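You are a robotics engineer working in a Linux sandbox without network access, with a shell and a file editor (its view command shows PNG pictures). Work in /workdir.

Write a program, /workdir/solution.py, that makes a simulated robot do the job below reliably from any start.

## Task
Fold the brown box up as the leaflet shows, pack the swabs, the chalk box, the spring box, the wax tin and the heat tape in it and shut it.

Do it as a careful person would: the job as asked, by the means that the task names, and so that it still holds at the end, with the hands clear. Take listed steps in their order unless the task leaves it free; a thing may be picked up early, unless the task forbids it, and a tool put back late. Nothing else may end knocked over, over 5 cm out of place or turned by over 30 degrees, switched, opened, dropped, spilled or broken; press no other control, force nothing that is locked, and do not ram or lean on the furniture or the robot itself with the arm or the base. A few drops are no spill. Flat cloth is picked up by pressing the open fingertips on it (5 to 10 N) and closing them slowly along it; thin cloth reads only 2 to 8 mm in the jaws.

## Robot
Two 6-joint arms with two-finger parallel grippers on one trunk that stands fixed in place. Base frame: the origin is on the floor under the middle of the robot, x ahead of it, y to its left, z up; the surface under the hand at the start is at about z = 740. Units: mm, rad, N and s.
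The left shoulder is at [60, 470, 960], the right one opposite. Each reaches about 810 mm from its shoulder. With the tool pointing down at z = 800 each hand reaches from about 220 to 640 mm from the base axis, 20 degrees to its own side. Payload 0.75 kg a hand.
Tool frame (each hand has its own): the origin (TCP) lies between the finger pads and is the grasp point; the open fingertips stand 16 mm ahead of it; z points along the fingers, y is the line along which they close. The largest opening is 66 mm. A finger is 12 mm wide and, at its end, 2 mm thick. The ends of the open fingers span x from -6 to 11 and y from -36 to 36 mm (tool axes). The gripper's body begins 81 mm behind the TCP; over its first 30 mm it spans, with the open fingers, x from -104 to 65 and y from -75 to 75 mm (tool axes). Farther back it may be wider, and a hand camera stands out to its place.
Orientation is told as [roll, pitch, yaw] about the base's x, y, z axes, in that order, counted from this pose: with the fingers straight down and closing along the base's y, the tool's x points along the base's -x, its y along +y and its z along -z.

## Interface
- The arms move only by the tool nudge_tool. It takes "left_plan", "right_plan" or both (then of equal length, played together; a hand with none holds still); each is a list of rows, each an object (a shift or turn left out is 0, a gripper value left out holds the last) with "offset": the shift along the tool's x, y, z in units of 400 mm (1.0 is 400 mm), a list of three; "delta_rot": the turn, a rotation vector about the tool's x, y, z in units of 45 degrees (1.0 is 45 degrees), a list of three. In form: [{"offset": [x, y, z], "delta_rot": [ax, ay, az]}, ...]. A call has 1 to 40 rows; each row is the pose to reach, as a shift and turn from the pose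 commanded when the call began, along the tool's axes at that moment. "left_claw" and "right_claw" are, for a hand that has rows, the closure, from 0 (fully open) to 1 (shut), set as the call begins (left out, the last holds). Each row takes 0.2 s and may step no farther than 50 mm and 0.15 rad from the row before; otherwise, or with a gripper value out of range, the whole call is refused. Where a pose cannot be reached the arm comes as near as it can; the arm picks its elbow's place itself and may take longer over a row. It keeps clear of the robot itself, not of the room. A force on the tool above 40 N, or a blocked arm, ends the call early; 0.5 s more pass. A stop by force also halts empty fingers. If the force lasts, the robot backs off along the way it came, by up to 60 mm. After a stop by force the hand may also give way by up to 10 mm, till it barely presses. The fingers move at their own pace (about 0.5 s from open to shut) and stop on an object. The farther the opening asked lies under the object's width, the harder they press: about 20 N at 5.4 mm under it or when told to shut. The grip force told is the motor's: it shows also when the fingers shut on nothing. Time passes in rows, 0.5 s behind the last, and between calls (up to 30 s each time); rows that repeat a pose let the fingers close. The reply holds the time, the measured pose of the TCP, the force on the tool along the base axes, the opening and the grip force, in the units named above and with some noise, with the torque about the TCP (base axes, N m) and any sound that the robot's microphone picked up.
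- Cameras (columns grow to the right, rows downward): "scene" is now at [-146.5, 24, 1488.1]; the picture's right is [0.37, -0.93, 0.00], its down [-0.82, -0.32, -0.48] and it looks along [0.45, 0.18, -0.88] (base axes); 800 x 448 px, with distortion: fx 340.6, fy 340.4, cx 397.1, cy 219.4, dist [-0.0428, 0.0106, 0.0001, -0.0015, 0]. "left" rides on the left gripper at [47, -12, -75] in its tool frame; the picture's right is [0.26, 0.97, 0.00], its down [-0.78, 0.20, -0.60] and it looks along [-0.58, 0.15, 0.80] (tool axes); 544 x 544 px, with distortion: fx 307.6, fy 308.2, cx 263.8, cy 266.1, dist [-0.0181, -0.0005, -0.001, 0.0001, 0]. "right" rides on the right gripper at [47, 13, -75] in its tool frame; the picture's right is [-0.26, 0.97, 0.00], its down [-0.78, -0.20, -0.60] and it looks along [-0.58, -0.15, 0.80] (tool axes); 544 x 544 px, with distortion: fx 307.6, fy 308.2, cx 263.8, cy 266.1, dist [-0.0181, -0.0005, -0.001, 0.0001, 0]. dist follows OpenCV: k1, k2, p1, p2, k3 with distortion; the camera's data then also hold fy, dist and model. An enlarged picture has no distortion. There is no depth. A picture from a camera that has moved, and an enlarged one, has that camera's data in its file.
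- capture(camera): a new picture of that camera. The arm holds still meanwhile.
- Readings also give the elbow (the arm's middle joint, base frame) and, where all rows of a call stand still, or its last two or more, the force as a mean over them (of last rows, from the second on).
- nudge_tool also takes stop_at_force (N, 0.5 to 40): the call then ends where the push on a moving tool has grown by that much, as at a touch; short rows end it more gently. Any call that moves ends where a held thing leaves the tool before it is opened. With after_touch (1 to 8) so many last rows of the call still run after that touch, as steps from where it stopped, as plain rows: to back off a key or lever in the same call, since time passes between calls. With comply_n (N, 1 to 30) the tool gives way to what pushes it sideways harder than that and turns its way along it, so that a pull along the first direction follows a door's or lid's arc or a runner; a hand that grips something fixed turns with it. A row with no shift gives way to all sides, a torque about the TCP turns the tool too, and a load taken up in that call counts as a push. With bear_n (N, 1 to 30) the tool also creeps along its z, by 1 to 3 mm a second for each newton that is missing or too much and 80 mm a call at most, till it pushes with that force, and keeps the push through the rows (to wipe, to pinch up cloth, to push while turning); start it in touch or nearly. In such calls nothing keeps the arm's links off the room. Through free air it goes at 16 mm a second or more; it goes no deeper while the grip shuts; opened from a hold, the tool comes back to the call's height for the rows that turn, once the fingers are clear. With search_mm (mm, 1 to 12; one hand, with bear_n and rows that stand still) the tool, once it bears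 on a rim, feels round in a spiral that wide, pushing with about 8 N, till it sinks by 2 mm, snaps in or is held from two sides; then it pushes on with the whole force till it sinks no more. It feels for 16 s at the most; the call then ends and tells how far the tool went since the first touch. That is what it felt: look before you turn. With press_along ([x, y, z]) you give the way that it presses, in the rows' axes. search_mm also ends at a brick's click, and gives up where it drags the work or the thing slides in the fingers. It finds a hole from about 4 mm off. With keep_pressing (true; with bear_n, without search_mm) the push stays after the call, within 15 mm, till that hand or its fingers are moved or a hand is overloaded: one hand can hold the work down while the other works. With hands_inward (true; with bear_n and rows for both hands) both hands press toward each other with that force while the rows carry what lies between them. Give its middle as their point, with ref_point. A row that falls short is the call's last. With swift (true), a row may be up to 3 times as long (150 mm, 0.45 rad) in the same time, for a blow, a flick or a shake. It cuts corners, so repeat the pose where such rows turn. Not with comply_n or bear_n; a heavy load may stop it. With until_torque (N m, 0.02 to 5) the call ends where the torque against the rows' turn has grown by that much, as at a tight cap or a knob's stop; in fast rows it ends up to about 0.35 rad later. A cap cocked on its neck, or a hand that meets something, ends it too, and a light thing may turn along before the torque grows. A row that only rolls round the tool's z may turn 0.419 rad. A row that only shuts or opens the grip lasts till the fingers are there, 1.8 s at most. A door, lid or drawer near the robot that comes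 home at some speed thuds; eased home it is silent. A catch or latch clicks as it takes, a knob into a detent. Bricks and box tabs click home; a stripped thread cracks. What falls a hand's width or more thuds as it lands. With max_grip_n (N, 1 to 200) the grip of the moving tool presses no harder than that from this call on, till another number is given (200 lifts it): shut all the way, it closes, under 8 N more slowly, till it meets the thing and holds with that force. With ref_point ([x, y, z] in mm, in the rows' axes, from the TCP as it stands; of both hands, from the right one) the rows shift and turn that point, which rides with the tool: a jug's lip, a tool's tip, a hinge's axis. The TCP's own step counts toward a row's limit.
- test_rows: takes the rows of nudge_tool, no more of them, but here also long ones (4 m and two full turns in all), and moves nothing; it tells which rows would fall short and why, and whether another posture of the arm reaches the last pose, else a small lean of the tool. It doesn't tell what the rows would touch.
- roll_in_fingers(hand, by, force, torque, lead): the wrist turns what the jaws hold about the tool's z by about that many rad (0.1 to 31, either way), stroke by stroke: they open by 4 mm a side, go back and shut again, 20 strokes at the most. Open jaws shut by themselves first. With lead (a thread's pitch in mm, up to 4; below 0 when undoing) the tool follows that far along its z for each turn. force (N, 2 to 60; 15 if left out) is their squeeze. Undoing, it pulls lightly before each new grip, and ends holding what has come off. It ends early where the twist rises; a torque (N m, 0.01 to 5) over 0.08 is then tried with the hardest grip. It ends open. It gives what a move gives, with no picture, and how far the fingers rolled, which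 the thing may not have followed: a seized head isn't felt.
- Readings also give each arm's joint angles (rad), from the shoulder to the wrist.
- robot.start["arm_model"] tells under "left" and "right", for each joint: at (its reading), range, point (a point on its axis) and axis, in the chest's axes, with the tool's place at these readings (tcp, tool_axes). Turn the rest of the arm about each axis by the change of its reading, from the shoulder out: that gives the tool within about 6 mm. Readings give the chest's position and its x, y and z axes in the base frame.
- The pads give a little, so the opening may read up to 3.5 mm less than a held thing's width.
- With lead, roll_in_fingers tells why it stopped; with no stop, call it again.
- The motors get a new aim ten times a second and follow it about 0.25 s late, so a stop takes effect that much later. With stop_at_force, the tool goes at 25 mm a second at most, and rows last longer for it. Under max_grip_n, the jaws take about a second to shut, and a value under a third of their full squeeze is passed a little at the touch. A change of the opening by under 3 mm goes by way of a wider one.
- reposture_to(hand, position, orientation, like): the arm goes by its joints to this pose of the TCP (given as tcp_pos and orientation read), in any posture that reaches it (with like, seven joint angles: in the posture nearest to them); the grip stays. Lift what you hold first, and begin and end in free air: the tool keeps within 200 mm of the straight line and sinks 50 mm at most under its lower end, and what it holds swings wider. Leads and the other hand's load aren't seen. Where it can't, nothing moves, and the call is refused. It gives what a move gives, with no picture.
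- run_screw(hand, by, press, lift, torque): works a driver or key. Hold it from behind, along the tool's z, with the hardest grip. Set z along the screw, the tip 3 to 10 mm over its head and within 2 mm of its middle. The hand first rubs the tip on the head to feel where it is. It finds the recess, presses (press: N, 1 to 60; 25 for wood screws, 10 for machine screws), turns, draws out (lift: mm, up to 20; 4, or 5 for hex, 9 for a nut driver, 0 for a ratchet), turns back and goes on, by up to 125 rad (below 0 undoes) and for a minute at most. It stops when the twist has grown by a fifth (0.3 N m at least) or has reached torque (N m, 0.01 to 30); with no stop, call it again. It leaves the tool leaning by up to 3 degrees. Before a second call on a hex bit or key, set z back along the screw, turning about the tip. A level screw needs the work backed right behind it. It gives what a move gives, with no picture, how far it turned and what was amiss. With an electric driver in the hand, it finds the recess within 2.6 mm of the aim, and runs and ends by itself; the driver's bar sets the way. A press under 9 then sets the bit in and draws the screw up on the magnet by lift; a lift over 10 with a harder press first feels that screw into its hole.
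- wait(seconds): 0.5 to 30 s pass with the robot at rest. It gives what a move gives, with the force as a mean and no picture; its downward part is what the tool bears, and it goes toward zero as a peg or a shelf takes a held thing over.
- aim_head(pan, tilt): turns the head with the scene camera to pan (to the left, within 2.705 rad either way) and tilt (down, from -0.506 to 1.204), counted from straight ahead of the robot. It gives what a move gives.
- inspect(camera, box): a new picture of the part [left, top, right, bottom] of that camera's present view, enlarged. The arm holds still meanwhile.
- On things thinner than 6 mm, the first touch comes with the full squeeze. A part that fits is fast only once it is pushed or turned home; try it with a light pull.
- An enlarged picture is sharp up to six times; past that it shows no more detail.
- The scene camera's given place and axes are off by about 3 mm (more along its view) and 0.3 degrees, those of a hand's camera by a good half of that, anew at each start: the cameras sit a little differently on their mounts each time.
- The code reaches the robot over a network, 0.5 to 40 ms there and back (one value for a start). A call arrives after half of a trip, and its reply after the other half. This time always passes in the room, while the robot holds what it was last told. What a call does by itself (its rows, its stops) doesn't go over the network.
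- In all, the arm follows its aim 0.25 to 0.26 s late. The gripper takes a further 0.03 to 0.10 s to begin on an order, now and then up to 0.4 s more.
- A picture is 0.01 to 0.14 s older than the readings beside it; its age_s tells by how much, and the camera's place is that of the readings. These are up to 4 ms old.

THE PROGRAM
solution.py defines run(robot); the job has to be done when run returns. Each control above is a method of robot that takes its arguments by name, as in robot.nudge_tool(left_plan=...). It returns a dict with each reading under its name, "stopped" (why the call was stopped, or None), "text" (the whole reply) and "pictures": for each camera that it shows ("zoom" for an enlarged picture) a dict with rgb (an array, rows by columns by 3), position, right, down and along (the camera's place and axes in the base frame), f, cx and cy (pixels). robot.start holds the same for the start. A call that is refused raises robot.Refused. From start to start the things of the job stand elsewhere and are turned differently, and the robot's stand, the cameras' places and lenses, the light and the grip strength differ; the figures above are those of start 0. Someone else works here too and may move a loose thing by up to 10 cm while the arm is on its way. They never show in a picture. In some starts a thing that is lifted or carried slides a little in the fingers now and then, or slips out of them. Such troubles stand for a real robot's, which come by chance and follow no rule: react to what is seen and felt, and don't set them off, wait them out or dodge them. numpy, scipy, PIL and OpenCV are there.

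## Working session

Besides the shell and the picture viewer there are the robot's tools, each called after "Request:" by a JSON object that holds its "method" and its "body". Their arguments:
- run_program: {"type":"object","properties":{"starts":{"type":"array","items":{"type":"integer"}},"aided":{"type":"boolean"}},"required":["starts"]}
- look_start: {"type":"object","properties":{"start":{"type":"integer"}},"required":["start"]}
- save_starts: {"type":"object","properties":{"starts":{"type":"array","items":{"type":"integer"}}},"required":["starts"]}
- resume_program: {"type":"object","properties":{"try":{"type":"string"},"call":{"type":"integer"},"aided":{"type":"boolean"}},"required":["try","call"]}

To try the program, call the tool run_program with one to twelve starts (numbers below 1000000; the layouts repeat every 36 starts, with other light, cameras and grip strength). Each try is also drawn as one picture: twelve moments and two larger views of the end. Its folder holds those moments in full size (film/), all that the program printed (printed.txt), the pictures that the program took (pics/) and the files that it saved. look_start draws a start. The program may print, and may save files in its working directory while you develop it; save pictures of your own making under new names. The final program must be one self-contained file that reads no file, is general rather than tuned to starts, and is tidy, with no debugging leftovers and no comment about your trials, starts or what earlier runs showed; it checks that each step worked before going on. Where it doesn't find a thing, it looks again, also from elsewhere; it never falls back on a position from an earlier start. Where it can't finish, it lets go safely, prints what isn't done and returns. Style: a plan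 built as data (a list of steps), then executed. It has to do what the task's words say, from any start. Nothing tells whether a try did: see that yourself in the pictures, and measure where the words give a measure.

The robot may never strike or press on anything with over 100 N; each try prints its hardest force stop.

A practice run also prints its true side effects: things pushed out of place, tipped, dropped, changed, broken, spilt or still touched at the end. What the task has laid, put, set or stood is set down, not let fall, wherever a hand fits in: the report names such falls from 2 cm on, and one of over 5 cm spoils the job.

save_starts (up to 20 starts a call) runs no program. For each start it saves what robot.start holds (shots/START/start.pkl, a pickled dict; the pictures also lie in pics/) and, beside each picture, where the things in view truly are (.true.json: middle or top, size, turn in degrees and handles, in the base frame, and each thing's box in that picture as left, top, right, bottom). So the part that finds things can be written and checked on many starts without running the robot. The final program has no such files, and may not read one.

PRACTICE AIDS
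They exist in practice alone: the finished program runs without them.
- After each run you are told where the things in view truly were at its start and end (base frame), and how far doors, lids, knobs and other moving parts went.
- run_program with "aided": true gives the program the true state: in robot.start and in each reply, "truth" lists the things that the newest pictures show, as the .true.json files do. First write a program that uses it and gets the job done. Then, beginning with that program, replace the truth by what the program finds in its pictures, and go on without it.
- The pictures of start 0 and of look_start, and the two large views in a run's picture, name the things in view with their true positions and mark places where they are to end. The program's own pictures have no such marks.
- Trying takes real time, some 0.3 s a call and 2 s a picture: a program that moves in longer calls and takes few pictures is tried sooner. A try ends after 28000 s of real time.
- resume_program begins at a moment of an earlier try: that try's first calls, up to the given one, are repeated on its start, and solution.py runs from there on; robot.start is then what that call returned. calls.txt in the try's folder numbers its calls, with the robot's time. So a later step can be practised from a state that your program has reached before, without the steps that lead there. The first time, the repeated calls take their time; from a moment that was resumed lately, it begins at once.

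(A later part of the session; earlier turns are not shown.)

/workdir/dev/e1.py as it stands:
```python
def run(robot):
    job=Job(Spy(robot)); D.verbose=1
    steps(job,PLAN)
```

```bash
cd /workdir && ls && wc -l src/* dev/hooks.py dev/e1.py && ls runs | tail -12
```

```text
dev
log.txt
mk.sh
pics
runs
shots
solution.py
src
start0
  122 src/s1_kin.py
  313 src/s2_arm.py
  269 src/s3_vision.py
  173 src/s4_job.py
  289 src/s5_fold.py
  136 src/s6_lid.py
  296 src/s7_things.py
   25 src/s8_plan.py
   97 dev/hooks.py
    3 dev/e1.py
 1723 total
067_start23
068_start23
069_start23
070_start23
071_start23
071_start26
071_start6
071_start7
072_start22
072_start23
072_start26
072_start6
```

```bash
cd /workdir && cat src/s1_kin.py src/s2_arm.py
```

```text
"""Folds the mailer box, packs the five things into it and shuts it (units: mm, degrees, N, s)."""
import re

import cv2
import numpy as np
from scipy.ndimage import map_coordinates
from scipy.optimize import least_squares
from scipy.spatial import cKDTree
from scipy.spatial.transform import Rotation

TABLE = 740.0
X, Y, Z = np.eye(3)


class Failed(Exception):
    """A step did not have the effect that it should have."""


class Unreachable(Failed):
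    """No posture of the arm gives the pose."""


# ---------------------------------------------------------------- geometry

def sind(a):
    return np.sin(np.radians(a))


def cosd(a):
    return np.cos(np.radians(a))


def norm(v):
    return float(np.linalg.norm(v))


def unit(v):
    return np.asarray(v, float) / norm(v)


def wrap(angle, period=360):
    return (angle + period / 2) % period - period / 2


def exp_rot(vector):
    return cv2.Rodrigues(np.asarray(vector, float))[0]


def log_rot(matrix):
    return Rotation.from_matrix(matrix).as_rotvec()


def turn(axis, degrees):
    return exp_rot(np.radians(degrees) * np.asarray(axis, float))


def frame(z, y):
    """Tool axes with the fingers along z that close along (about) y."""
    z = unit(z)
    x = unit(np.cross(y, z))
    return np.array([x, np.cross(z, x), z]).T


# ---------------------------------------------------------------- kinematics (joints in rad)

SIDE = {'left': -1, 'right': 1}
SHOULDER = {'left': np.array([60., 470, 960]), 'right': np.array([60., -470, 960])}
UPPER_ARM, FOREARM, HAND = np.array([60., 0, 300]), 300.0, 199.7
JOINT_LOW = np.array([-0.9, -1.815, 0.3, -3.054, -1.8326, -3.054])
JOINT_HIGH = np.array([1.6, 1.2217, 3.0, 3.054, 2.199, 3.054])
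LINK_MASSES = [(1, (20.7, 0, 226.5), 0.79), (2, (0, 0, 105.7), 0.32), (3, (0, 0, -48.7), 0.41),
               (4, (0, 0, 46.7), 0.115), (5, (-20, 0, 110), 0.6)]
FINGERS_DOWN = np.diag([-1., 1, -1])


def links(hand, q):
    """For each joint a point on its axis, the axis, and the axes of the link behind it."""
    point, rot, out = SHOULDER[hand], np.eye(3), []
    roll = SIDE[hand] * Z
    for angle, axis, link in zip(q, (roll, Y, Y, roll, Y, roll), (0 * Z, 0 * Z, UPPER_ARM, FOREARM * Z, 0 * Z, 0 * Z)):
        point = point + rot @ link
        rot = rot @ exp_rot(axis * angle)
        out.append((point, rot @ axis, rot))
    return [np.array(part) for part in zip(*out)]


def forward(hand, q):
    points, _, rots = links(hand, q)
    return points[5] + rots[5][:, 2] * HAND, rots[5]


def jacobian(hand, q, lever=0 * Z):
    """Jacobian of the point that lies at `lever` (tool axes) from the TCP."""
    points, axes, rots = links(hand, q)
    return np.vstack([np.cross(axes, points[5] + rots[5] @ (HAND * Z + lever) - points).T, axes.T])


def inverse(hand, tcp, rot):
    """The elbow-up posture with little forearm roll that reaches the pose, or None."""
    wrist = tcp - rot[:, 2] * HAND - SHOULDER[hand]
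    far, upper, side = norm(wrist), norm(UPPER_ARM), SIDE[hand]
    if not 50 < far < upper + FOREARM - 0.5:
        return None
    waist, kink = np.arctan2(wrist[1], wrist[0]), np.arctan2(UPPER_ARM[0], UPPER_ARM[2])
    lean = np.arctan2(norm(wrist[:2]), wrist[2]) - np.arccos((upper**2 + far**2 - FOREARM**2) / (2 * upper * far))
    bend = np.pi - np.arccos((upper**2 + FOREARM**2 - far**2) / (2 * upper * FOREARM))
    m = (exp_rot(Z * waist) @ exp_rot(Y * (lean + bend))).T @ rot
    flip = 1 if m[0, 2] > -0.3 * abs(m[1, 2]) else -1
    q = np.array([side * waist, lean - kink, bend + kink, side * np.arctan2(flip * m[1, 2], flip * m[0, 2]),
                  flip * np.arccos(np.clip(m[2, 2], -1, 1)), side * np.arctan2(flip * m[2, 1], -flip * m[2, 0])])
    return q if np.all(q >= JOINT_LOW) and np.all(q <= JOINT_HIGH) else None


def gravity_torque(hand, q):
    points, axes, rots = links(hand, q)
    torque = np.zeros(6)
    for k, centre, mass in LINK_MASSES:
        arm = points[k] + rots[k] @ centre - points[:k + 1]
        torque[:k + 1] += (np.cross(arm, -9.81e-3 * mass * Z) * axes[:k + 1]).sum(1)
    return torque


# ---------------------------------------------------------------- moving

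FINGERTIPS = np.array([3.8, 0, 15.3])                    # middle of the fingers' ends, tool axes
OPEN = 66.0
GIVE = np.radians([0.9, 0.22, 0.25, 0.5, 0.6, 1.1])      # how far a joint yields to 1 N m from outside
SAG = np.radians([0, 0.175, 0.14, 0.6, 0.7, 0.5])        # ... and to 1 N m of the arm's weight
LAG = np.radians([0.1, 0.25, 0.22, 0.2, 0.26, 0.25])     # how far friction leaves it behind
LAG_BY_LOAD = np.radians([0, 0.09, 0.1, 0, 0, 0])
ROW_TIME = 0.2


def block(*spans):
    """Points that fill a block."""
    return np.stack(np.meshgrid(*[np.linspace(a, b, 2 + int((b - a) / 22)) for a, b in spans]), -1).reshape(-1, 3)


HULL = np.vstack([block((-1, 9), (-35, 35), (-5, 15)), block((-20, 20), (-52, 52), (-60, -25)),
                  block((-33, 22), (-75, 75), (-108, -80)), block((-110, -35), (-25, 25), (-135, -92)),
                  block((40, 65), (-25, 25), (-92, -70)), block((-35, 35), (-35, 35), (-230, -120))])


def room_around(points):
    """The least distance of the points from the robot's base plate and from the leaflet."""
    x, y, z = points.T
    return min(np.maximum(x - 192, z - 845).min(), np.maximum(615 + 0.3 * (z - TABLE) - x, y - 110).min())


def eased(postures, times):
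    """Resamples a joint path to rows that speed up and slow down gently."""
    count = int(np.ceil(times[-1] / ROW_TIME + 2.6))
    k = np.arange(count)
    speed = np.minimum(1, np.minimum((k + 1) / 2, ((count - k) / 4.2) ** 1.5))
    when = np.cumsum(speed) / speed.sum() * times[-1]
    return list(np.array([np.interp(when, times, joint) for joint in np.transpose(postures)]).T)


class Arm:
    """One soft arm.  Poses are those of the working point, which lies at `point` from the fingertips."""

    def __init__(self, rig, name, reply):
        self.rig, self.name = rig, name
        self.offsets, self.tips = np.zeros(6), FINGERTIPS
        self.camera = CAMERA_PLACE[name], CAMERA_AXES[name]
        self.point, self.push, self.load = np.zeros(3), np.zeros(3), np.zeros((0, 3))
        self.heading, self.run, self.bias, self.trim = np.zeros(6), np.zeros(6), np.zeros((2, 6)), np.zeros(6)
        self.read(reply)
        self.lose_aim()
        self.give_up_aim()

    def read(self, reply):
        q = np.array(reply[self.name + '_joint angles'])[[0, 1, 3, 4, 5, 6]]
        told = Rotation.from_euler('xyz', reply[self.name + '_orientation']).as_matrix() @ FINGERS_DOWN
        # The angles are rounded more coarsely than the pose, so the pose refines them.
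        tcp, rot = forward(self.name, q)
        weights = np.r_[8, 8, 8, 1500, 1500, 1500]
        gap = np.r_[reply[self.name + '_tcp_pos'] - tcp, log_rot(told @ rot.T)] * weights
        slope = jacobian(self.name, q) * weights[:, None]
        self.q = q + np.linalg.solve(slope.T @ slope + 1500**2 * np.eye(6), slope.T @ gap)
        self.force, self.width = np.array(reply[self.name + '_force']), reply[self.name + '_width']
        load = jacobian(self.name, q).T @ np.r_[self.force / 1000, reply[self.name + '_torque']]
        self.strain = -GIVE * load - SAG * gravity_torque(self.name, q)

    def lose_aim(self):
        """After a stop the robot aims at the pose of that moment; the motors' strain tells about where that was."""
        self.sent, self.lost = forward(self.name, self.q + self.strain), True

    def give_up_aim(self):
        self.goal, self.order = self.q, self.q + self.strain
        self.heading, self.push, self.trim = np.zeros(6), np.zeros(3), np.zeros(6)

    def regain_aim(self):
        """Makes the robot's aim known again; only in free air."""
        tcp, rot = self.sent = forward(self.name, self.order)
        angles = Rotation.from_matrix(rot @ FINGERS_DOWN).as_euler('xyz')
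        self.rig.call('reposture_to', hand=self.name, position=tcp.tolist(), orientation=angles.tolist(),
                      like=np.insert(self.order, 2, 0).tolist())
        self.lost = False

    def work_with(self, y=0.0, z=0.0):
        self.point = np.array([0, y, z], float)

    def pose_at(self, q):
        tcp, rot = forward(self.name, q + self.offsets)
        return tcp + rot @ (self.tips + self.point), rot

    @property
    def pose(self):
        return self.pose_at(self.q)

    @property
    def aim(self):
        return self.pose_at(self.goal)

    def hull_at(self, q):
        tcp, rot = forward(self.name, q + self.offsets)
        return tcp + np.vstack([HULL, self.load]) @ rot.T

    def camera_at(self, q):
        tcp, rot = forward(self.name, q + self.offsets)
        return tcp + rot @ self.camera[0], rot @ self.camera[1]

    def posture(self, place, rot):
        q = inverse(self.name, place - rot @ (self.tips + self.point), rot)
        if q is None or np.any(q - self.offsets < JOINT_LOW) or np.any(q - self.offsets > JOINT_HIGH):
            return None
        return q - self.offsets

    def _posture_near(self, place, rot, last):
        """The next posture along a path; damped, so that the forearm does not spin at a straight wrist."""
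        weights, q = np.r_[1, 1, 1, 60, 60, 60], last
        for _ in range(3):
            now, axes = self.pose_at(q)
            slope = jacobian(self.name, q + self.offsets, self.tips + self.point) * weights[:, None]
            damping = np.diag([0.3, 0.3, 0.3, 0.1 + 150 * np.exp(-(q[4] / 0.3) ** 2), 0.1, 0.1])
            gap = np.r_[place - now, log_rot(rot @ axes.T)] * weights
            q = q + np.linalg.solve(slope.T @ slope + damping, slope.T @ gap - damping @ (q - last))
        if norm(gap[:3]) > 1 or np.any(q < JOINT_LOW) or np.any(q > JOINT_HIGH):
            raise Unreachable(f'the {self.name} hand cannot reach {np.round(place)}')
        return q

    def _order_for(self, q, push):
        """The angles to ask for, so that the arm comes to rest at q and pushes with `push`."""
        step, self.goal = q - self.goal, q
        self.run = np.where(step * self.run < 0, step, self.run + step)
        self.heading = np.clip(self.heading + step / np.radians(0.06), -1, 1)
        if max(norm(push), norm(self.push)) > 14:
            self.heading = np.zeros(6)
        weight, share = gravity_torque(self.name, q), (1 + self.heading) / 2
        load = jacobian(self.name, q, self.tips + self.point)[:3].T @ push / 1000
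        return (q - SAG * weight + self.heading * (LAG + LAG_BY_LOAD * np.abs(weight)) + GIVE * load
                + share * self.bias[1] + (1 - share) * self.bias[0] + self.trim)

    def _play(self, path, width=None, push=None, grip=None):
        push, poses = self.push if push is None else np.asarray(push, float), []
        for row, q in enumerate(path, 1):
            before = self.order
            self.order = self._order_for(q, self.push + (push - self.push) * min(1, row / min(3, len(path))))
            (a, rot_a), (b, rot_b) = forward(self.name, before), forward(self.name, self.order)
            parts = int(1 + max(norm(b - a) / 47, norm(log_rot(rot_a.T @ rot_b)) / 0.143))
            poses += [forward(self.name, before + (self.order - before) * k / parts) for k in range(1, parts + 1)]
        options = {} if grip is None else {'max_grip_n': grip}
        if width is not None:
            options[self.name + '_claw'] = float(np.clip(1 - width / OPEN, 0, 1))
        self._send(poses, **options)
        self.push = push

    def _send(self, poses, **options):
        """Plays poses of the TCP as rows.  Goes on where the jaws lose a thing: the caller checks their width."""
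        while poses:
            (start, axes), rows = self.sent, []
            for tcp, rot in poses[:40]:
                if norm(log_rot(axes.T @ rot)) > 2.9:
                    break
                self.sent = tcp, rot
                rows.append({'offset': (axes.T @ (tcp - start) / 400).tolist(),
                             'delta_rot': (log_rot(axes.T @ rot) / (np.pi / 4)).tolist()})
            stop = self.rig.call('nudge_tool', **{self.name + '_plan': rows}, **options)['stopped']
            poses, options = poses[len(rows) if not stop else self._restore(stop, len(poses)):], {}

    def _restore(self, stop, count):
        """Gives the other arm back the aim that a stop took from it; returns how many rows are done."""
        other = self.rig.other(self)
        other._send([forward(other.name, other.order)] * 2)
        row = re.search(r'row (\d+)', stop)
        return max(0, min(int(row[1]) if row else count, count) - 2)

    def _learn(self):
        """Learns from a move through free air how far each joint lags in each direction."""
        error = self.goal - self.q + self.trim
        for joint in np.flatnonzero((np.abs(self.run) > 0.03) & (np.abs(error) < 0.015) & (not self.lost)):
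            self.bias[int(self.run[joint] > 0), joint] += 0.3 * error[joint]

    def move(self, *poses, speed=60, spin=30, **options):
        """Goes straight through the poses.  Options: width of the jaws, their grip, and the push to keep."""
        postures, times = [self.goal], [0]
        start, axes = self.aim
        for place, rot in poses:
            shift, twist = place - start, log_rot(axes.T @ rot)
            parts = int(1 + max(norm(shift) / 8, np.degrees(norm(twist)) / 2.5))
            for k in range(1, parts + 1):
                postures.append(self._posture_near(start + shift * k / parts, axes @ exp_rot(twist * k / parts),
                                                   postures[-1]))
                times.append(times[-1] + max(norm(shift) / parts / speed, np.degrees(norm(twist)) / parts / spin,
                                             np.abs(postures[-1] - postures[-2]).max() / 0.8, 1e-4))
            start, axes = place, rot
        self._play(eased(postures, times), **options)

    def stay(self, **options):
        """Changes the jaws or the push without moving."""
        self._play([self.goal] * 2, **options)

    def _way_to(self, q):
        """Postures that lead to q, with the arm raised at the shoulder as far as it takes to keep clear."""
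        obstacles, ways = cKDTree(self.rig.obstacles(self)), []

        def room(posture):
            hull = self.hull_at(posture)
            return min(obstacles.query(hull, distance_upper_bound=30)[0].min(), hull[:, 2].min() - TABLE,
                       room_around(hull) + 15, 30)

        shares = np.linspace(0, 1, 17)
        for rise in np.arange(0, 0.5, 0.08):
            way = self.goal + np.outer(0.5 - cosd(180 * shares) / 2, q - self.goal)
            way[:, 1] -= rise * np.minimum(1, 1.5 * sind(180 * shares))
            rooms = [room(posture) for posture in way]
            if min(rooms) > min(rooms[0], rooms[-1]) - 4:
                return way
            ways.append((min(rooms), way))
        return max(ways, key=lambda option: option[0])[1]

    def swing(self, q, **options):
        """Goes to a posture by the joints, through free air."""
        if self.lost:
            self.regain_aim()
        way = self._way_to(q)
        poses = [forward(self.name, posture) for posture in way]
        times = [max(norm(b[0] - a[0]) / 220, norm(log_rot(a[1].T @ b[1])) / 0.68, np.abs(step).max() / 0.8, 1e-4)
                 for a, b, step in zip(poses, poses[1:], np.diff(way, axis=0))]
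        self.trim = np.zeros(6)
        self._play(eased(way, np.cumsum([0] + times)), push=0 * Z, **options)
        self._learn()

    def travel(self, place, rot, **options):
        q = self.posture(place, rot)
        if q is None:
            raise Unreachable(f'the {self.name} hand cannot reach {np.round(place)}')
        self.swing(q, **options)

    def approach(self, *poses, **options):
        """Like move, but through free air and to the millimetre."""
        self.move(*poses, **options)
        self._learn()
        self.settle()

    def settle(self):
        """Makes up for what the arm has stayed short or gone too far."""
        for _ in range(2):
            if norm(self.pose[0] - self.aim[0]) < 1.5:
                break
            error = np.clip(self.goal - self.q, -0.015, 0.015)
            back = (error * self.heading <= 0) & (np.abs(error) > 0.002)
            self.heading = np.where(back, np.sign(error), self.heading)
            self.trim = np.where(back, -0.6 * error, self.trim + 0.7 * error)
            self.stay()

    def press(self, place, rot, force):
        """Sets the working point down at the place and pushes down on it."""
        self.approach((place + 4 * Z, rot), speed=45)
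        self.move((place - Z, rot), speed=15, push=-force * Z)
        self.accept_place()
        if self.force[2] < force - 3:
            self.stay(push=self.push - Z * min(8, force - self.force[2]))

    def accept_place(self):
        """Takes the place where the working point has been stopped as its aim."""
        self.goal = self._posture_near(self.pose[0], self.aim[1], self.goal)

    def shift(self, by, **options):
        place, rot = self.aim
        self.move((place + by, rot), **options)


class Rig:
    """The robot: two arms and the cameras."""

    def __init__(self, robot):
        self.robot, self.sounds = robot, ''
        self.left, self.right = self.arms = [Arm(self, name, robot.start) for name in ('left', 'right')]
        self.head_error = np.zeros(6)

    def other(self, arm):
        return self.left if arm is self.right else self.right

    def call(self, control, **arguments):
        try:
            reply = getattr(self.robot, control)(**arguments)
        except self.robot.Refused as refusal:
            raise Failed(f'{control} was refused: {refusal}') from None
        if 'left_tcp_pos' in reply:
            self.sounds += ' '.join(re.findall('heard:(.*)', reply['text']))
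            for arm in self.arms:
                arm.read(reply)
            stop = reply['stopped'] or ('out of reach' if 'out of reach' in reply['text'] else None)
            for arm in self.arms if stop else ():
                arm.lose_aim()
            if stop and 'left the tool' not in stop:
                for arm in self.arms:
                    arm.give_up_aim()
                raise Failed(f'a move ended early: {stop}')
        return reply

    def wait(self, seconds):
        self.call('wait', seconds=seconds)

    def look(self, arm=None, part=None):
        """A View from the arm's camera or else the head's; `part` of the picture is enlarged."""
        camera = arm.name if arm else 'scene'
        if part is None:
            picture = self.call('capture', camera=camera)['pictures'][camera]
        else:
            picture = self.call('inspect', camera=camera, box=[int(v) for v in part])['pictures']['zoom']
        view = View(picture, camera, arm.q if arm else None)
        self.place_camera(view)
        return view

    def place_camera(self, view):
        if view.camera == 'scene':
            view.place = view.given[0] + self.head_error[:3]
            view.axes = exp_rot(np.radians(self.head_error[3:])) @ view.given[1]
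        else:
            view.place, view.axes = getattr(self, view.camera).camera_at(view.joints)
```

```bash
cd /workdir && cat src/s3_vision.py src/s4_job.py
```

```text
# ---------------------------------------------------------------- the box

CARD = 3.0


def _panels():
    """Name -> (parent, point on the crease, direction away from it, outline) on the flat blank.

    The origin is the middle of the floor, y points to the front wall and x to the far side.
    """
    def mirrored(*half):
        return list(half) + [(-x, y) for x, y in half[::-1]]

    panels = {
        'floor': (None, (0, 0), (0, 1), mirrored((106.5, -96.6), (106.5, 96.6))),
        'front wall': ('floor', (0, 96.6), (0, 1), mirrored((108, 96.6), (108, 144.6))),
        'wall top': ('front wall', (0, 144.6), (0, 1), mirrored((104, 144.6), (103.6, 151.4))),
        'inner wall': ('wall top', (0, 151.4), (0, 1), mirrored((103.6, 151.4), (101, 196.7))),
        'back wall': ('floor', (0, -96.6), (0, -1), mirrored((106.5, -96.6), (106.5, -144.8))),
        'lid': ('back wall', (0, -144.8), (0, -1), mirrored((103, -144.8), (103, -327.5))),
        'flap': ('lid', (0, -327.5), (0, -1), mirrored((97.5, -327.5), (86, -367)))}
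    for side, s in (('near', -1), ('far', 1)):
        for name, parent, point, away, outline in (
                ('side', 'floor', (106.5, 0), (1, 0), [(106.5, -93.7), (154.7, -93.7), (154.7, 93.7), (106.5, 93.7)]),
                ('front ear', side + ' side', (131, 93.2), (0, 1),
                 [(110, 93.2), (153, 93.2), (153, 133), (143, 152.5), (110, 152.5)]),
                ('back ear', side + ' side', (131, -93.2), (0, -1),
                 [(110, -93.2), (153, -93.2), (153, -129), (143, -149), (110, -149)]),
                ('tab', 'inner wall', (59, 196.7), (0, 1), [(41, 196), (77, 196), (75, 199.7), (43, 199.7)]),
                ('wing', 'lid', (103, -250), (1, 0), [(103, -151), (110, -153), (120, -160), (130, -171.5),
                                                      (136, -181.5), (142, -195), (142, -305.5), (103, -321)])):
            flip = np.array([s, 1])
            panels[f'{side} {name}'] = (parent, point * flip, away * flip, outline * flip)
    return {name: (parent, np.r_[point, CARD / 2], np.r_[away, 0.], np.array(outline, float))
            for name, (parent, point, away, outline) in panels.items()}


def _rims():
    """Points along the rims of both faces of all panels: panel number, place and tangent."""
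    rows = []
    for number, (_, _, _, outline) in enumerate(PANELS.values()):
        for a, b in zip(outline, np.roll(outline, -1, 0)):
            for t in np.linspace(0.002, 0.998, 2 + int(norm(b - a) / 4)):
                rows += [(number, np.r_[a + (b - a) * t, z], np.r_[unit(b - a), 0]) for z in (0, CARD)]
    return [np.array(part) for part in zip(*rows)]


PANELS = _panels()
RIM_PANEL, RIM_POINT, RIM_TANGENT = _rims()


class Box:
    """The place of the box (x, y, yaw) and the angles of its creases."""

    def __init__(self, pose, angles=None):
        self.pose = np.array(pose, float)
        self.angles = dict(angles or dict.fromkeys(PANELS, 0.0))

    @property
    def rot(self):
        return turn(Z, self.pose[2])

    def at(self, x, y, z=0.0):
        return np.r_[self.pose[:2], TABLE] + self.rot @ np.array([x, y, z], float)

    def bent(self, name, angle):
        return Box(self.pose, {**self.angles, name: angle})

    def frames(self):
        """For each panel the rotation and shift that take the flat blank to the base frame."""
        out = {None: (self.rot, self.at(0, 0))}
        for name, (parent, point, away, _) in PANELS.items():
            rot, shift = out[parent]
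            bent = rot @ turn((away[1], -away[0], 0), self.angles[name])
            out[name] = bent, shift + (rot - bent) @ point
        del out[None]
        return out

    def rims(self, pick=slice(None), step=0.0):
        rots, shifts = (np.array(part)[RIM_PANEL[pick]] for part in zip(*self.frames().values()))
        return np.einsum('nij,nj->ni', rots, RIM_POINT[pick] + step * RIM_TANGENT[pick]) + shifts

    def surface(self):
        """Points all over the panels."""
        rims = self.rims()
        middles = np.array([rims[RIM_PANEL == panel].mean(0) for panel in range(len(PANELS))])[RIM_PANEL]
        return np.vstack([rims[1::2]] + [(rims + share * (middles - rims))[1::6] for share in (0.3, 0.6, 0.9)])


# ---------------------------------------------------------------- seeing

CAMERA_PLACE = {'left': np.array([47.2, -12.4, -75.2]), 'right': np.array([47.2, 12.4, -76.0])}
CAMERA_AXES = {'left': exp_rot(np.radians([-31.16, -23.97, 72.43])),
               'right': exp_rot(np.radians([-25.69, -33.36, 100.79]))}


class View:
    """A picture without lens distortion, with its camera's place and the card and table in it."""

    def __init__(self, picture, camera, joints=None):
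        self.camera, self.joints = camera, joints
        self.given = np.array(picture['position']), np.array([picture[k] for k in ('right', 'down', 'along')]).T
        self.place, self.axes = self.given
        self.f, self.centre = picture['f'], np.array([picture['cx'], picture['cy']])
        rgb = np.asarray(picture['rgb'], np.float32)
        if picture.get('dist') is not None:
            lens, ideal = (np.array([[self.f, 0, self.centre[0]], [0, fy, self.centre[1]], [0, 0, 1]])
                           for fy in (picture.get('fy', self.f), self.f))
            rgb = cv2.undistort(rgb, lens, np.array(picture['dist'], float), None, ideal)
        self.rgb = cv2.GaussianBlur(rgb, (0, 0), max(0.8, self.f / 900))
        self._sort_colours()
        self.edges, self.normals = self._card_edges()

    def _sort_colours(self):
        """Gives colours as they differ from the table's, and tells card from table by their warmth."""
        logs = np.log(self.rgb + 8)
        colours = np.dstack([logs @ (1, 0, -1), logs @ (-0.5, 1, -0.5), self.rgb.mean(-1)]).astype(np.float32)
        pixels = np.argwhere(colours[::3, ::3, 2] > 75) * 3
        x, y, _ = self.on_plane(pixels[:, ::-1], TABLE).T
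        samples = colours[tuple(pixels[(x > 260) & (x < 640) & (y > -600) & (y < 260)].T)]
        samples = samples[np.abs(samples[:, 1] - 0.1 * samples[:, 0]) < 0.1]
        table, contrast = np.array([0, 0, 160]), 0.42
        for _ in range(4):
            warmer = samples[:, 0] > table[0] + contrast / 2
            if np.sum(~warmer) > 60:
                table = np.median(samples[~warmer], axis=0)
            if np.sum(warmer) > 60:
                contrast = np.clip(np.median(samples[warmer, 0]) - table[0], 0.28, 0.56)
        self.warm, self.green = colours[..., 0] - table[0], colours[..., 1] - table[1]
        self.light, self.level = colours[..., 2] / table[2], contrast / 2
        self.card = ((self.warm > self.level) & (self.warm < 0.85) & (self.light > 0.22)
                     & (np.abs(self.green - 0.13 * self.warm) < 0.09))
        self.table = (np.abs(self.warm) < self.level) & (np.abs(self.green) < 0.09) & (self.light > 0.5)

    def _card_edges(self):
        """Points where card borders on the table, and the directions there that lead off the card."""
        over, points = self.warm - self.level, []
        for a, b, step in ((over[:-1], over[1:], (0, 1)), (over[:, :-1], over[:, 1:], (1, 0))):
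            crossing = a * b < 0
            points.append(np.argwhere(crossing)[:, ::-1] + np.outer(a[crossing] / (a - b)[crossing], step))
        points = np.vstack(points)
        slope = np.gradient(cv2.GaussianBlur(over, (0, 0), 1.5))
        normals = -np.array([map_coordinates(s, points.T[::-1], order=1) for s in slope[::-1]]).T
        normals /= np.linalg.norm(normals, axis=1, keepdims=True) + 1e-9
        keep, reach = np.ones(len(points), bool), max(1, self.f / 700)
        for mask, offset in ((self.card, -2.5), (self.card, -4), (self.table, 3.5), (self.table, 6)):
            keep &= map_coordinates(mask, (points + offset * reach * normals).T[::-1], order=0)
        keep = np.flatnonzero(keep)
        keep = keep[::1 + len(keep) // 1200]
        return points[keep], normals[keep]

    def project(self, points):
        local = (np.asarray(points, float) - self.place) @ self.axes
        return self.centre + self.f * local[..., :2] / np.maximum(local[..., 2:], 1e-3)

    def on_plane(self, pixels, z):
        """Where the rays through the pixels meet the level z."""
        pixels = np.atleast_2d(pixels)
        rays = np.c_[(pixels - self.centre) / self.f, np.ones(len(pixels))] @ self.axes.T
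        return self.place + rays * ((z - self.place[2]) / np.minimum(rays[:, 2:], -1e-3))

    def from_above(self, layers, cells, z):
        """Layers of the picture at the places `cells` (rows by columns by x, y) on the level z."""
        pixels = self.project(np.dstack([cells, np.full(cells.shape[:2], z)]))
        return cv2.remap(layers.astype(np.float32), np.clip(pixels, -9, 9999).astype(np.float32), None, cv2.INTER_LINEAR)

    def silhouette(self, box):
        """The rim points on the outline of the box: their numbers, pixels and outward normals."""
        points = box.rims()
        ahead = (points - self.place) @ self.axes[:, 2] > 20
        pixels = self.project(points)
        normals = (self.project(box.rims(step=0.1)) - pixels)[:, ::-1] * (1, -1)
        normals /= np.linalg.norm(normals, axis=1, keepdims=True) + 1e-12
        near = np.flatnonzero(ahead & np.all((pixels > -60) & (pixels < np.add(self.card.shape[::-1], 60)), 1))
        numbers, normals = np.r_[near, near], np.vstack([normals[near], -normals[near]])
        for panel in range(len(PANELS)):
            own = pixels[ahead & (RIM_PANEL == panel)].astype(np.float32)
            if len(own) > 2:
                hull = cv2.approxPolyDP(cv2.convexHull(own), 0.05, True)[:, 0].astype(float)
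                sides = (np.roll(hull, -1, 0) - hull)[:, ::-1] * (1, -1)
                free = ((pixels[numbers] + 0.25 * normals) @ sides.T > (hull * sides).sum(1)).any(1)
                numbers, normals = numbers[free], normals[free]
        return numbers, pixels[numbers], normals

    def matches(self, box, reach):
        """Pairs the seen edges with the outline: rim numbers, seen pixels and normals."""
        numbers, pixels, normals = self.silhouette(box)
        if not len(numbers) or not len(self.edges):
            return numbers[:0], pixels[:0], normals[:0]
        gap = 2 * self.f / norm(box.at(0, 0)[2] - self.place[2])
        weight = 2 * (reach + gap)
        distance, nearest = cKDTree(np.c_[pixels, weight * normals]).query(np.c_[self.edges, weight * self.normals])
        good = distance < 2.5 * reach + gap
        return numbers[nearest[good]], self.edges[good], normals[nearest[good]]

    def votes(self, box, panels=tuple(PANELS)):
        """How many points on the outline of these panels the picture bears out, and how many it belies."""
        numbers, pixels, normals = self.silhouette(box)
        own = np.isin(RIM_PANEL[numbers], [list(PANELS).index(name) for name in panels])
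        reach = 4 * max(1, self.f / 600) * normals[own]
        inside, outside = (pixels[own] - reach).T[::-1], (pixels[own] + reach).T[::-1]
        card_in, table_in, card_out, table_out = (map_coordinates(mask, where, order=0)
                                                  for where in (inside, outside) for mask in (self.card, self.table))
        covered = map_coordinates(cv2.dilate(self.mask(box), np.ones((3, 3))), outside, order=0) > 0
        return np.array([np.sum(card_in & table_out), np.sum(table_in | card_out & ~covered)])

    def overlap(self, box):
        """How much more card than table the box covers in the picture."""
        mask = self.mask(box) > 0
        return int(self.card[mask].sum()) - int(self.table[mask].sum())

    def mask(self, box):
        mask, points = np.zeros(self.card.shape, np.uint8), box.rims()
        ahead = (points - self.place) @ self.axes[:, 2] > 20
        pixels = np.round(self.project(points[ahead])).astype(np.int32)
        for panel in np.unique(RIM_PANEL[ahead]):
            cv2.fillConvexPoly(mask, cv2.convexHull(pixels[RIM_PANEL[ahead] == panel]), 1)
        return mask


def fit_outline(views, model, spread, reaches):
    """Fits changes of parameters, each within about its `spread`, to the card's edges in the views.

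    model(change) places the views' cameras and returns the Box.  `reaches` are the distances (in
    pixels of an unenlarged picture) over which edges are paired, round by round.  Returns the change
    and its standard deviation.
    """
    spread = np.asarray(spread, float)
    x = np.zeros(len(spread))
    zooms = [max(1, view.f / 600) for view in views]
    for reach in reaches:
        box = model(x * spread)
        pairs = [view.matches(box, reach * zoom) for view, zoom in zip(views, zooms)]

        def errors(values):
            rims = model(values * spread).rims()
            return [((view.project(rims[numbers]) - seen) * normals).sum(1) / zoom
                    for view, zoom, (numbers, seen, normals) in zip(views, zooms, pairs)]

        error = np.concatenate(errors(x))
        slope = np.array([(np.concatenate(errors(x + 1e-3 * e)) - error) / 1e-3 for e in np.eye(len(x))]).T
        step = np.zeros(len(x))
        for _ in range(4):
            weights = 1 / (1 + (2 * (error + slope @ step) / reach) ** 2) / (4 * reach**2)
            stiffness = (slope.T * weights) @ slope + np.eye(len(x))
            step = -np.linalg.solve(stiffness, (slope.T * weights) @ error + x)
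        x = x + step
    return x * spread, np.sqrt(np.diag(np.linalg.inv(stiffness))) * spread


def search_box(view, box, yaws):
    """The pose on the whole table at which the box's shadow-picture best covers the card in the view."""
    cell, corner, half = 4.0, np.array([-300., -1100]), 110
    grid = np.stack(np.meshgrid(np.arange(370), np.arange(450)), -1) * cell + corner
    evidence = view.from_above(1.0 * view.card - view.table, grid, TABLE + CARD)
    evidence[grid[..., 0] < 235] = 0
    found = []
    for yaw in yaws:
        flat = view.on_plane(view.project(Box([*box.pose[:2], yaw], box.angles).rims()), TABLE + CARD)
        cells = np.round(((flat[:, :2] - box.pose[:2]) / cell + half) * 16).astype(np.int32)
        shape = np.zeros((2 * half + 1,) * 2, np.float32)
        for panel in range(len(PANELS)):
            cv2.fillConvexPoly(shape, cv2.convexHull(cells[RIM_PANEL == panel]), 1, shift=4)
        _, score, _, where = cv2.minMaxLoc(cv2.matchTemplate(evidence, shape, cv2.TM_CCORR))
        found.append((score / shape.sum(), *(corner + np.add(where, half) * cell), yaw))
    score, *pose = max(found)
    return score, np.array(pose)


# ---------------------------------------------------------------- finding the box

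PARKED = np.array([0.0, -0.15, 1.75, 0, 1.5, 0])
HEAD = {'pan': -0.15, 'tilt': 0.92}


def downward(yaw, lean=0.0, toward=0.0):
    """Tool axes with the fingers down, closing across `yaw`, and pointing `lean` degrees to the bearing `toward`."""
    return turn((sind(toward), -cosd(toward), 0), lean) @ turn(Z, yaw) @ FINGERS_DOWN


def bearing(arm, place):
    way = place - SHOULDER[arm.name]
    return np.degrees(np.arctan2(way[1], way[0]))


def fingertip_error(arm, views):
    """How far (tool y and z) the open fingers' ends lie from where the arm's camera should see them."""
    light = np.percentile([view.rgb.mean(-1) for view in views], 70, axis=0)
    place, axes = arm.camera
    ends, steps = [], np.linspace(-5, 5, 101)
    for side in (-1, 1):
        ys = side * (OPEN / 2 - steps)
        local = (np.array([[FINGERTIPS + (x, y, 0) for x in (-1.5, 0, 1.5)] for y in ys]) - place) @ axes
        pixels = views[0].centre + views[0].f * local[..., :2] / local[..., 2:]
        profile = map_coordinates(light, pixels.T[::-1], order=1).mean(0)
        ends.append(ys[np.argmax(profile > (profile[:10].mean() + profile[-10:].mean()) / 2)])
    middle = FINGERTIPS + Y * np.mean(ends)
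    return np.clip(place + (middle - place) * OPEN / (ends[1] - ends[0]) - FINGERTIPS, -5, 5) * (0, 1, 1)


class Job(Rig):
    """The robot and what it knows of the box."""

    def __init__(self, robot):
        super().__init__(robot)
        self.box = self.overview = self.table = None
        self.things, self.doubt = things_to_pack(), {}

    @property
    def packing_pose(self):
        """Where the left hand reaches all over the box."""
        inward = max(0, self.table[:, 0].min() - 285)
        return np.array([378 + inward, -38 + 0.6 * inward, 0])

    def obstacles(self, arm):
        """Points on all that the arm must keep clear of."""
        other = self.other(arm)
        return np.vstack([other.hull_at(other.q)] + ([self.box.surface()] if self.box else [])
                         + [thing.outline(z=thing.height) for thing in self.things.values() if thing.pose is not None])

    def park(self, arm):
        arm.work_with()
        if arm.pose[0][2] < TABLE + 110:
            arm.shift(Z * (TABLE + 130 - arm.pose[0][2]), speed=150, push=0 * Z)
        if np.abs(arm.goal - PARKED).max() > 0.05:
            arm.swing(PARKED)

    def close_up(self, points):
        """An enlarged picture of the points from the head."""
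        pixels = self.overview.project(points)
        size = np.array(self.overview.card.shape[::-1])
        return self.look(part=np.r_[np.clip(pixels.min(0) - 14, 0, size - 40), np.clip(pixels.max(0) + 14, 40, size)])

    def track(self, arm=None, unsure=()):
        """Measures the box anew from the head and the arm's hand, also the angles of the panels in `unsure`.

        Returns how far the box has moved.
        """
        before = self.box
        views = [self.close_up(before.rims())] + ([self.look(arm)] if arm else [])
        for again in (False, True):
            self.box = self._fitted(views, unsure)
            good, bad = sum(view.votes(self.box) for view in views)
            if good > 60 + 2.5 * bad:
                return float(np.linalg.norm(self.box.rims() - before.rims(), axis=1).mean())
            if not again:
                pose = search_box(self.look(), before, before.pose[2] + np.arange(-45, 46, 3))[1]
                self.box = Box(pose, before.angles)
                views[0] = self.close_up(self.box.rims())
        raise Failed('the box does not look as it should')

    def _fitted(self, views, unsure):
        box = self.box
        if unsure and unsure[0] in ('back wall', 'lid'):
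            box = max((box.bent(unsure[0], angle) for angle in range(0, 91, 3)),
                      key=lambda bent: sum(view.overlap(bent) for view in views))
        names = [name for name, angle in box.angles.items() if name in unsure or abs(angle) > 5]

        def model(change):
            self.place_camera(views[0])
            views[0].place = views[0].place + np.r_[change[3:5], 0]
            return Box(box.pose + change[:3], {**box.angles, **{n: box.angles[n] + c for n, c in zip(names, change[5:])}})

        spread = [15, 15, 5, 1.5, 1.5] + [25 if name in unsure else 2 for name in names]
        change, deviation = fit_outline(views, model, spread, (14, 10, 7, 5, 3, 2, 1.5, 1))
        self.doubt = dict(zip(names, deviation[5:]))
        fitted = model(change)
        return Box(fitted.pose, {**box.angles, **{name: fitted.angles[name] for name in unsure}})

    def vantage(self, arm, height, yaw, lean, toward):
        """The posture with this height and attitude (counted from the arm's own bearing) that shows the blank best."""
        arm.work_with()
        outline = self.box.rims(self.overview.silhouette(self.box)[0])
        options = []
        for waist in SIDE[arm.name] * np.arange(-15, 66, 5):
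            rot = downward(waist + yaw, lean, waist + toward)
            for radius in range(300, 700, 25):
                place = SHOULDER[arm.name] * (1, 1, 0) + (radius * cosd(waist), radius * sind(waist), TABLE + height)
                body, q = place - 110 * rot[:, 2], arm.posture(place, rot)
                if q is not None and max(place[0], body[0]) < 510 and body[0] > (220 if body[2] > 950 else 300):
                    eye, axes = arm.camera_at(q)
                    x, y, z = ((outline - eye) @ axes).T
                    seen = (np.abs(x) < 0.8 * z) & (y > -0.8 * z) & (y < 0.2 * z - np.abs(x))
                    options.append((np.sum(z[seen] ** -0.7), tuple(q)))
        return np.array(max(options)[1])


def table_outline(view):
    """The outline of the part of the table top that the arms can reach."""
    cells = np.stack(np.meshgrid(np.arange(200, 760, 4), np.arange(-600, 500, 4)), -1)
    bare = view.from_above(view.table & (view.light > 0.62) | view.card, cells, TABLE) > 0.5
    _, blobs = cv2.connectedComponents(cv2.morphologyEx(bare.astype(np.uint8), cv2.MORPH_OPEN, np.ones((9, 9))))
    largest = 1 + np.argmax(np.bincount(blobs.ravel())[1:])
    return cv2.convexHull(cells[blobs == largest].astype(np.float32))[:, 0]


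def find_blank(job):
    """Looks over the table with both arms out of the way and finds the flat box."""
    for arm in job.arms:
        job.park(arm)
    job.call('aim_head', **HEAD)
    job.overview = job.look()
    score, pose = search_box(job.overview, Box((420, -200, 0)), range(-180, 180, 4))
    if score < 0.45:
        raise Failed('the flat box is not in view')
    job.box = Box(pose)
    view = job.close_up(job.box.rims())
    job.box = Box(pose + fit_outline([view], lambda change: Box(pose + change), (10, 10, 3), (8, 5, 3, 2, 1))[0])
    job.table = table_outline(job.overview)


def calibrate(job):
    """Measures the errors of the joint readings and cameras, with the flat box as the pattern."""
    box, views = job.box, [job.close_up(job.box.rims())]
    for arm in job.arms:
        side = SIDE[arm.name]
        for height, yaw, lean, toward in ((150, 0, 50, 0), (110, 0, 10, 0), (120, 50, 25, 70), (130, 130, 25, 0),
                                          (240, 60, 5, 180), (130, -50, 20, -60)):
            arm.swing(job.vantage(arm, height, side * yaw, lean, side * toward), width=OPEN)
            arm.stay()
            views.append(job.look(arm))
        job.park(arm)

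    def model(change):
        job.head_error = change[3:9]
        for hand, own in zip(job.arms, change[9:].reshape(2, 4, 3)):
            hand.offsets = np.radians(own[:2].ravel())
            hand.camera = CAMERA_PLACE[hand.name] + own[2], exp_rot(np.radians(own[3])) @ CAMERA_AXES[hand.name]
        for each in views:
            job.place_camera(each)
        return Box(box.pose + change[:3])

    spread = [10, 10, 2] + [3] * 3 + [0.3] * 3 + ([2, 1, 1, 4, 3, 3] + [1.5, 1.5, 2] + [0.15] * 3) * 2
    job.box = model(fit_outline(views, model, spread, (20, 20, 14, 10, 7, 5, 3, 2, 1.5, 1, 1))[0])
    for arm in job.arms:
        own = [view for view in views if view.camera == arm.name]
        good, bad = sum(view.votes(job.box) for view in own)
        if len(own) < 3 or good < 6 * bad:
            raise Failed(f'the pictures from the {arm.name} hand do not fit the flat box')
        arm.tips = FINGERTIPS + fingertip_error(arm, own)
```

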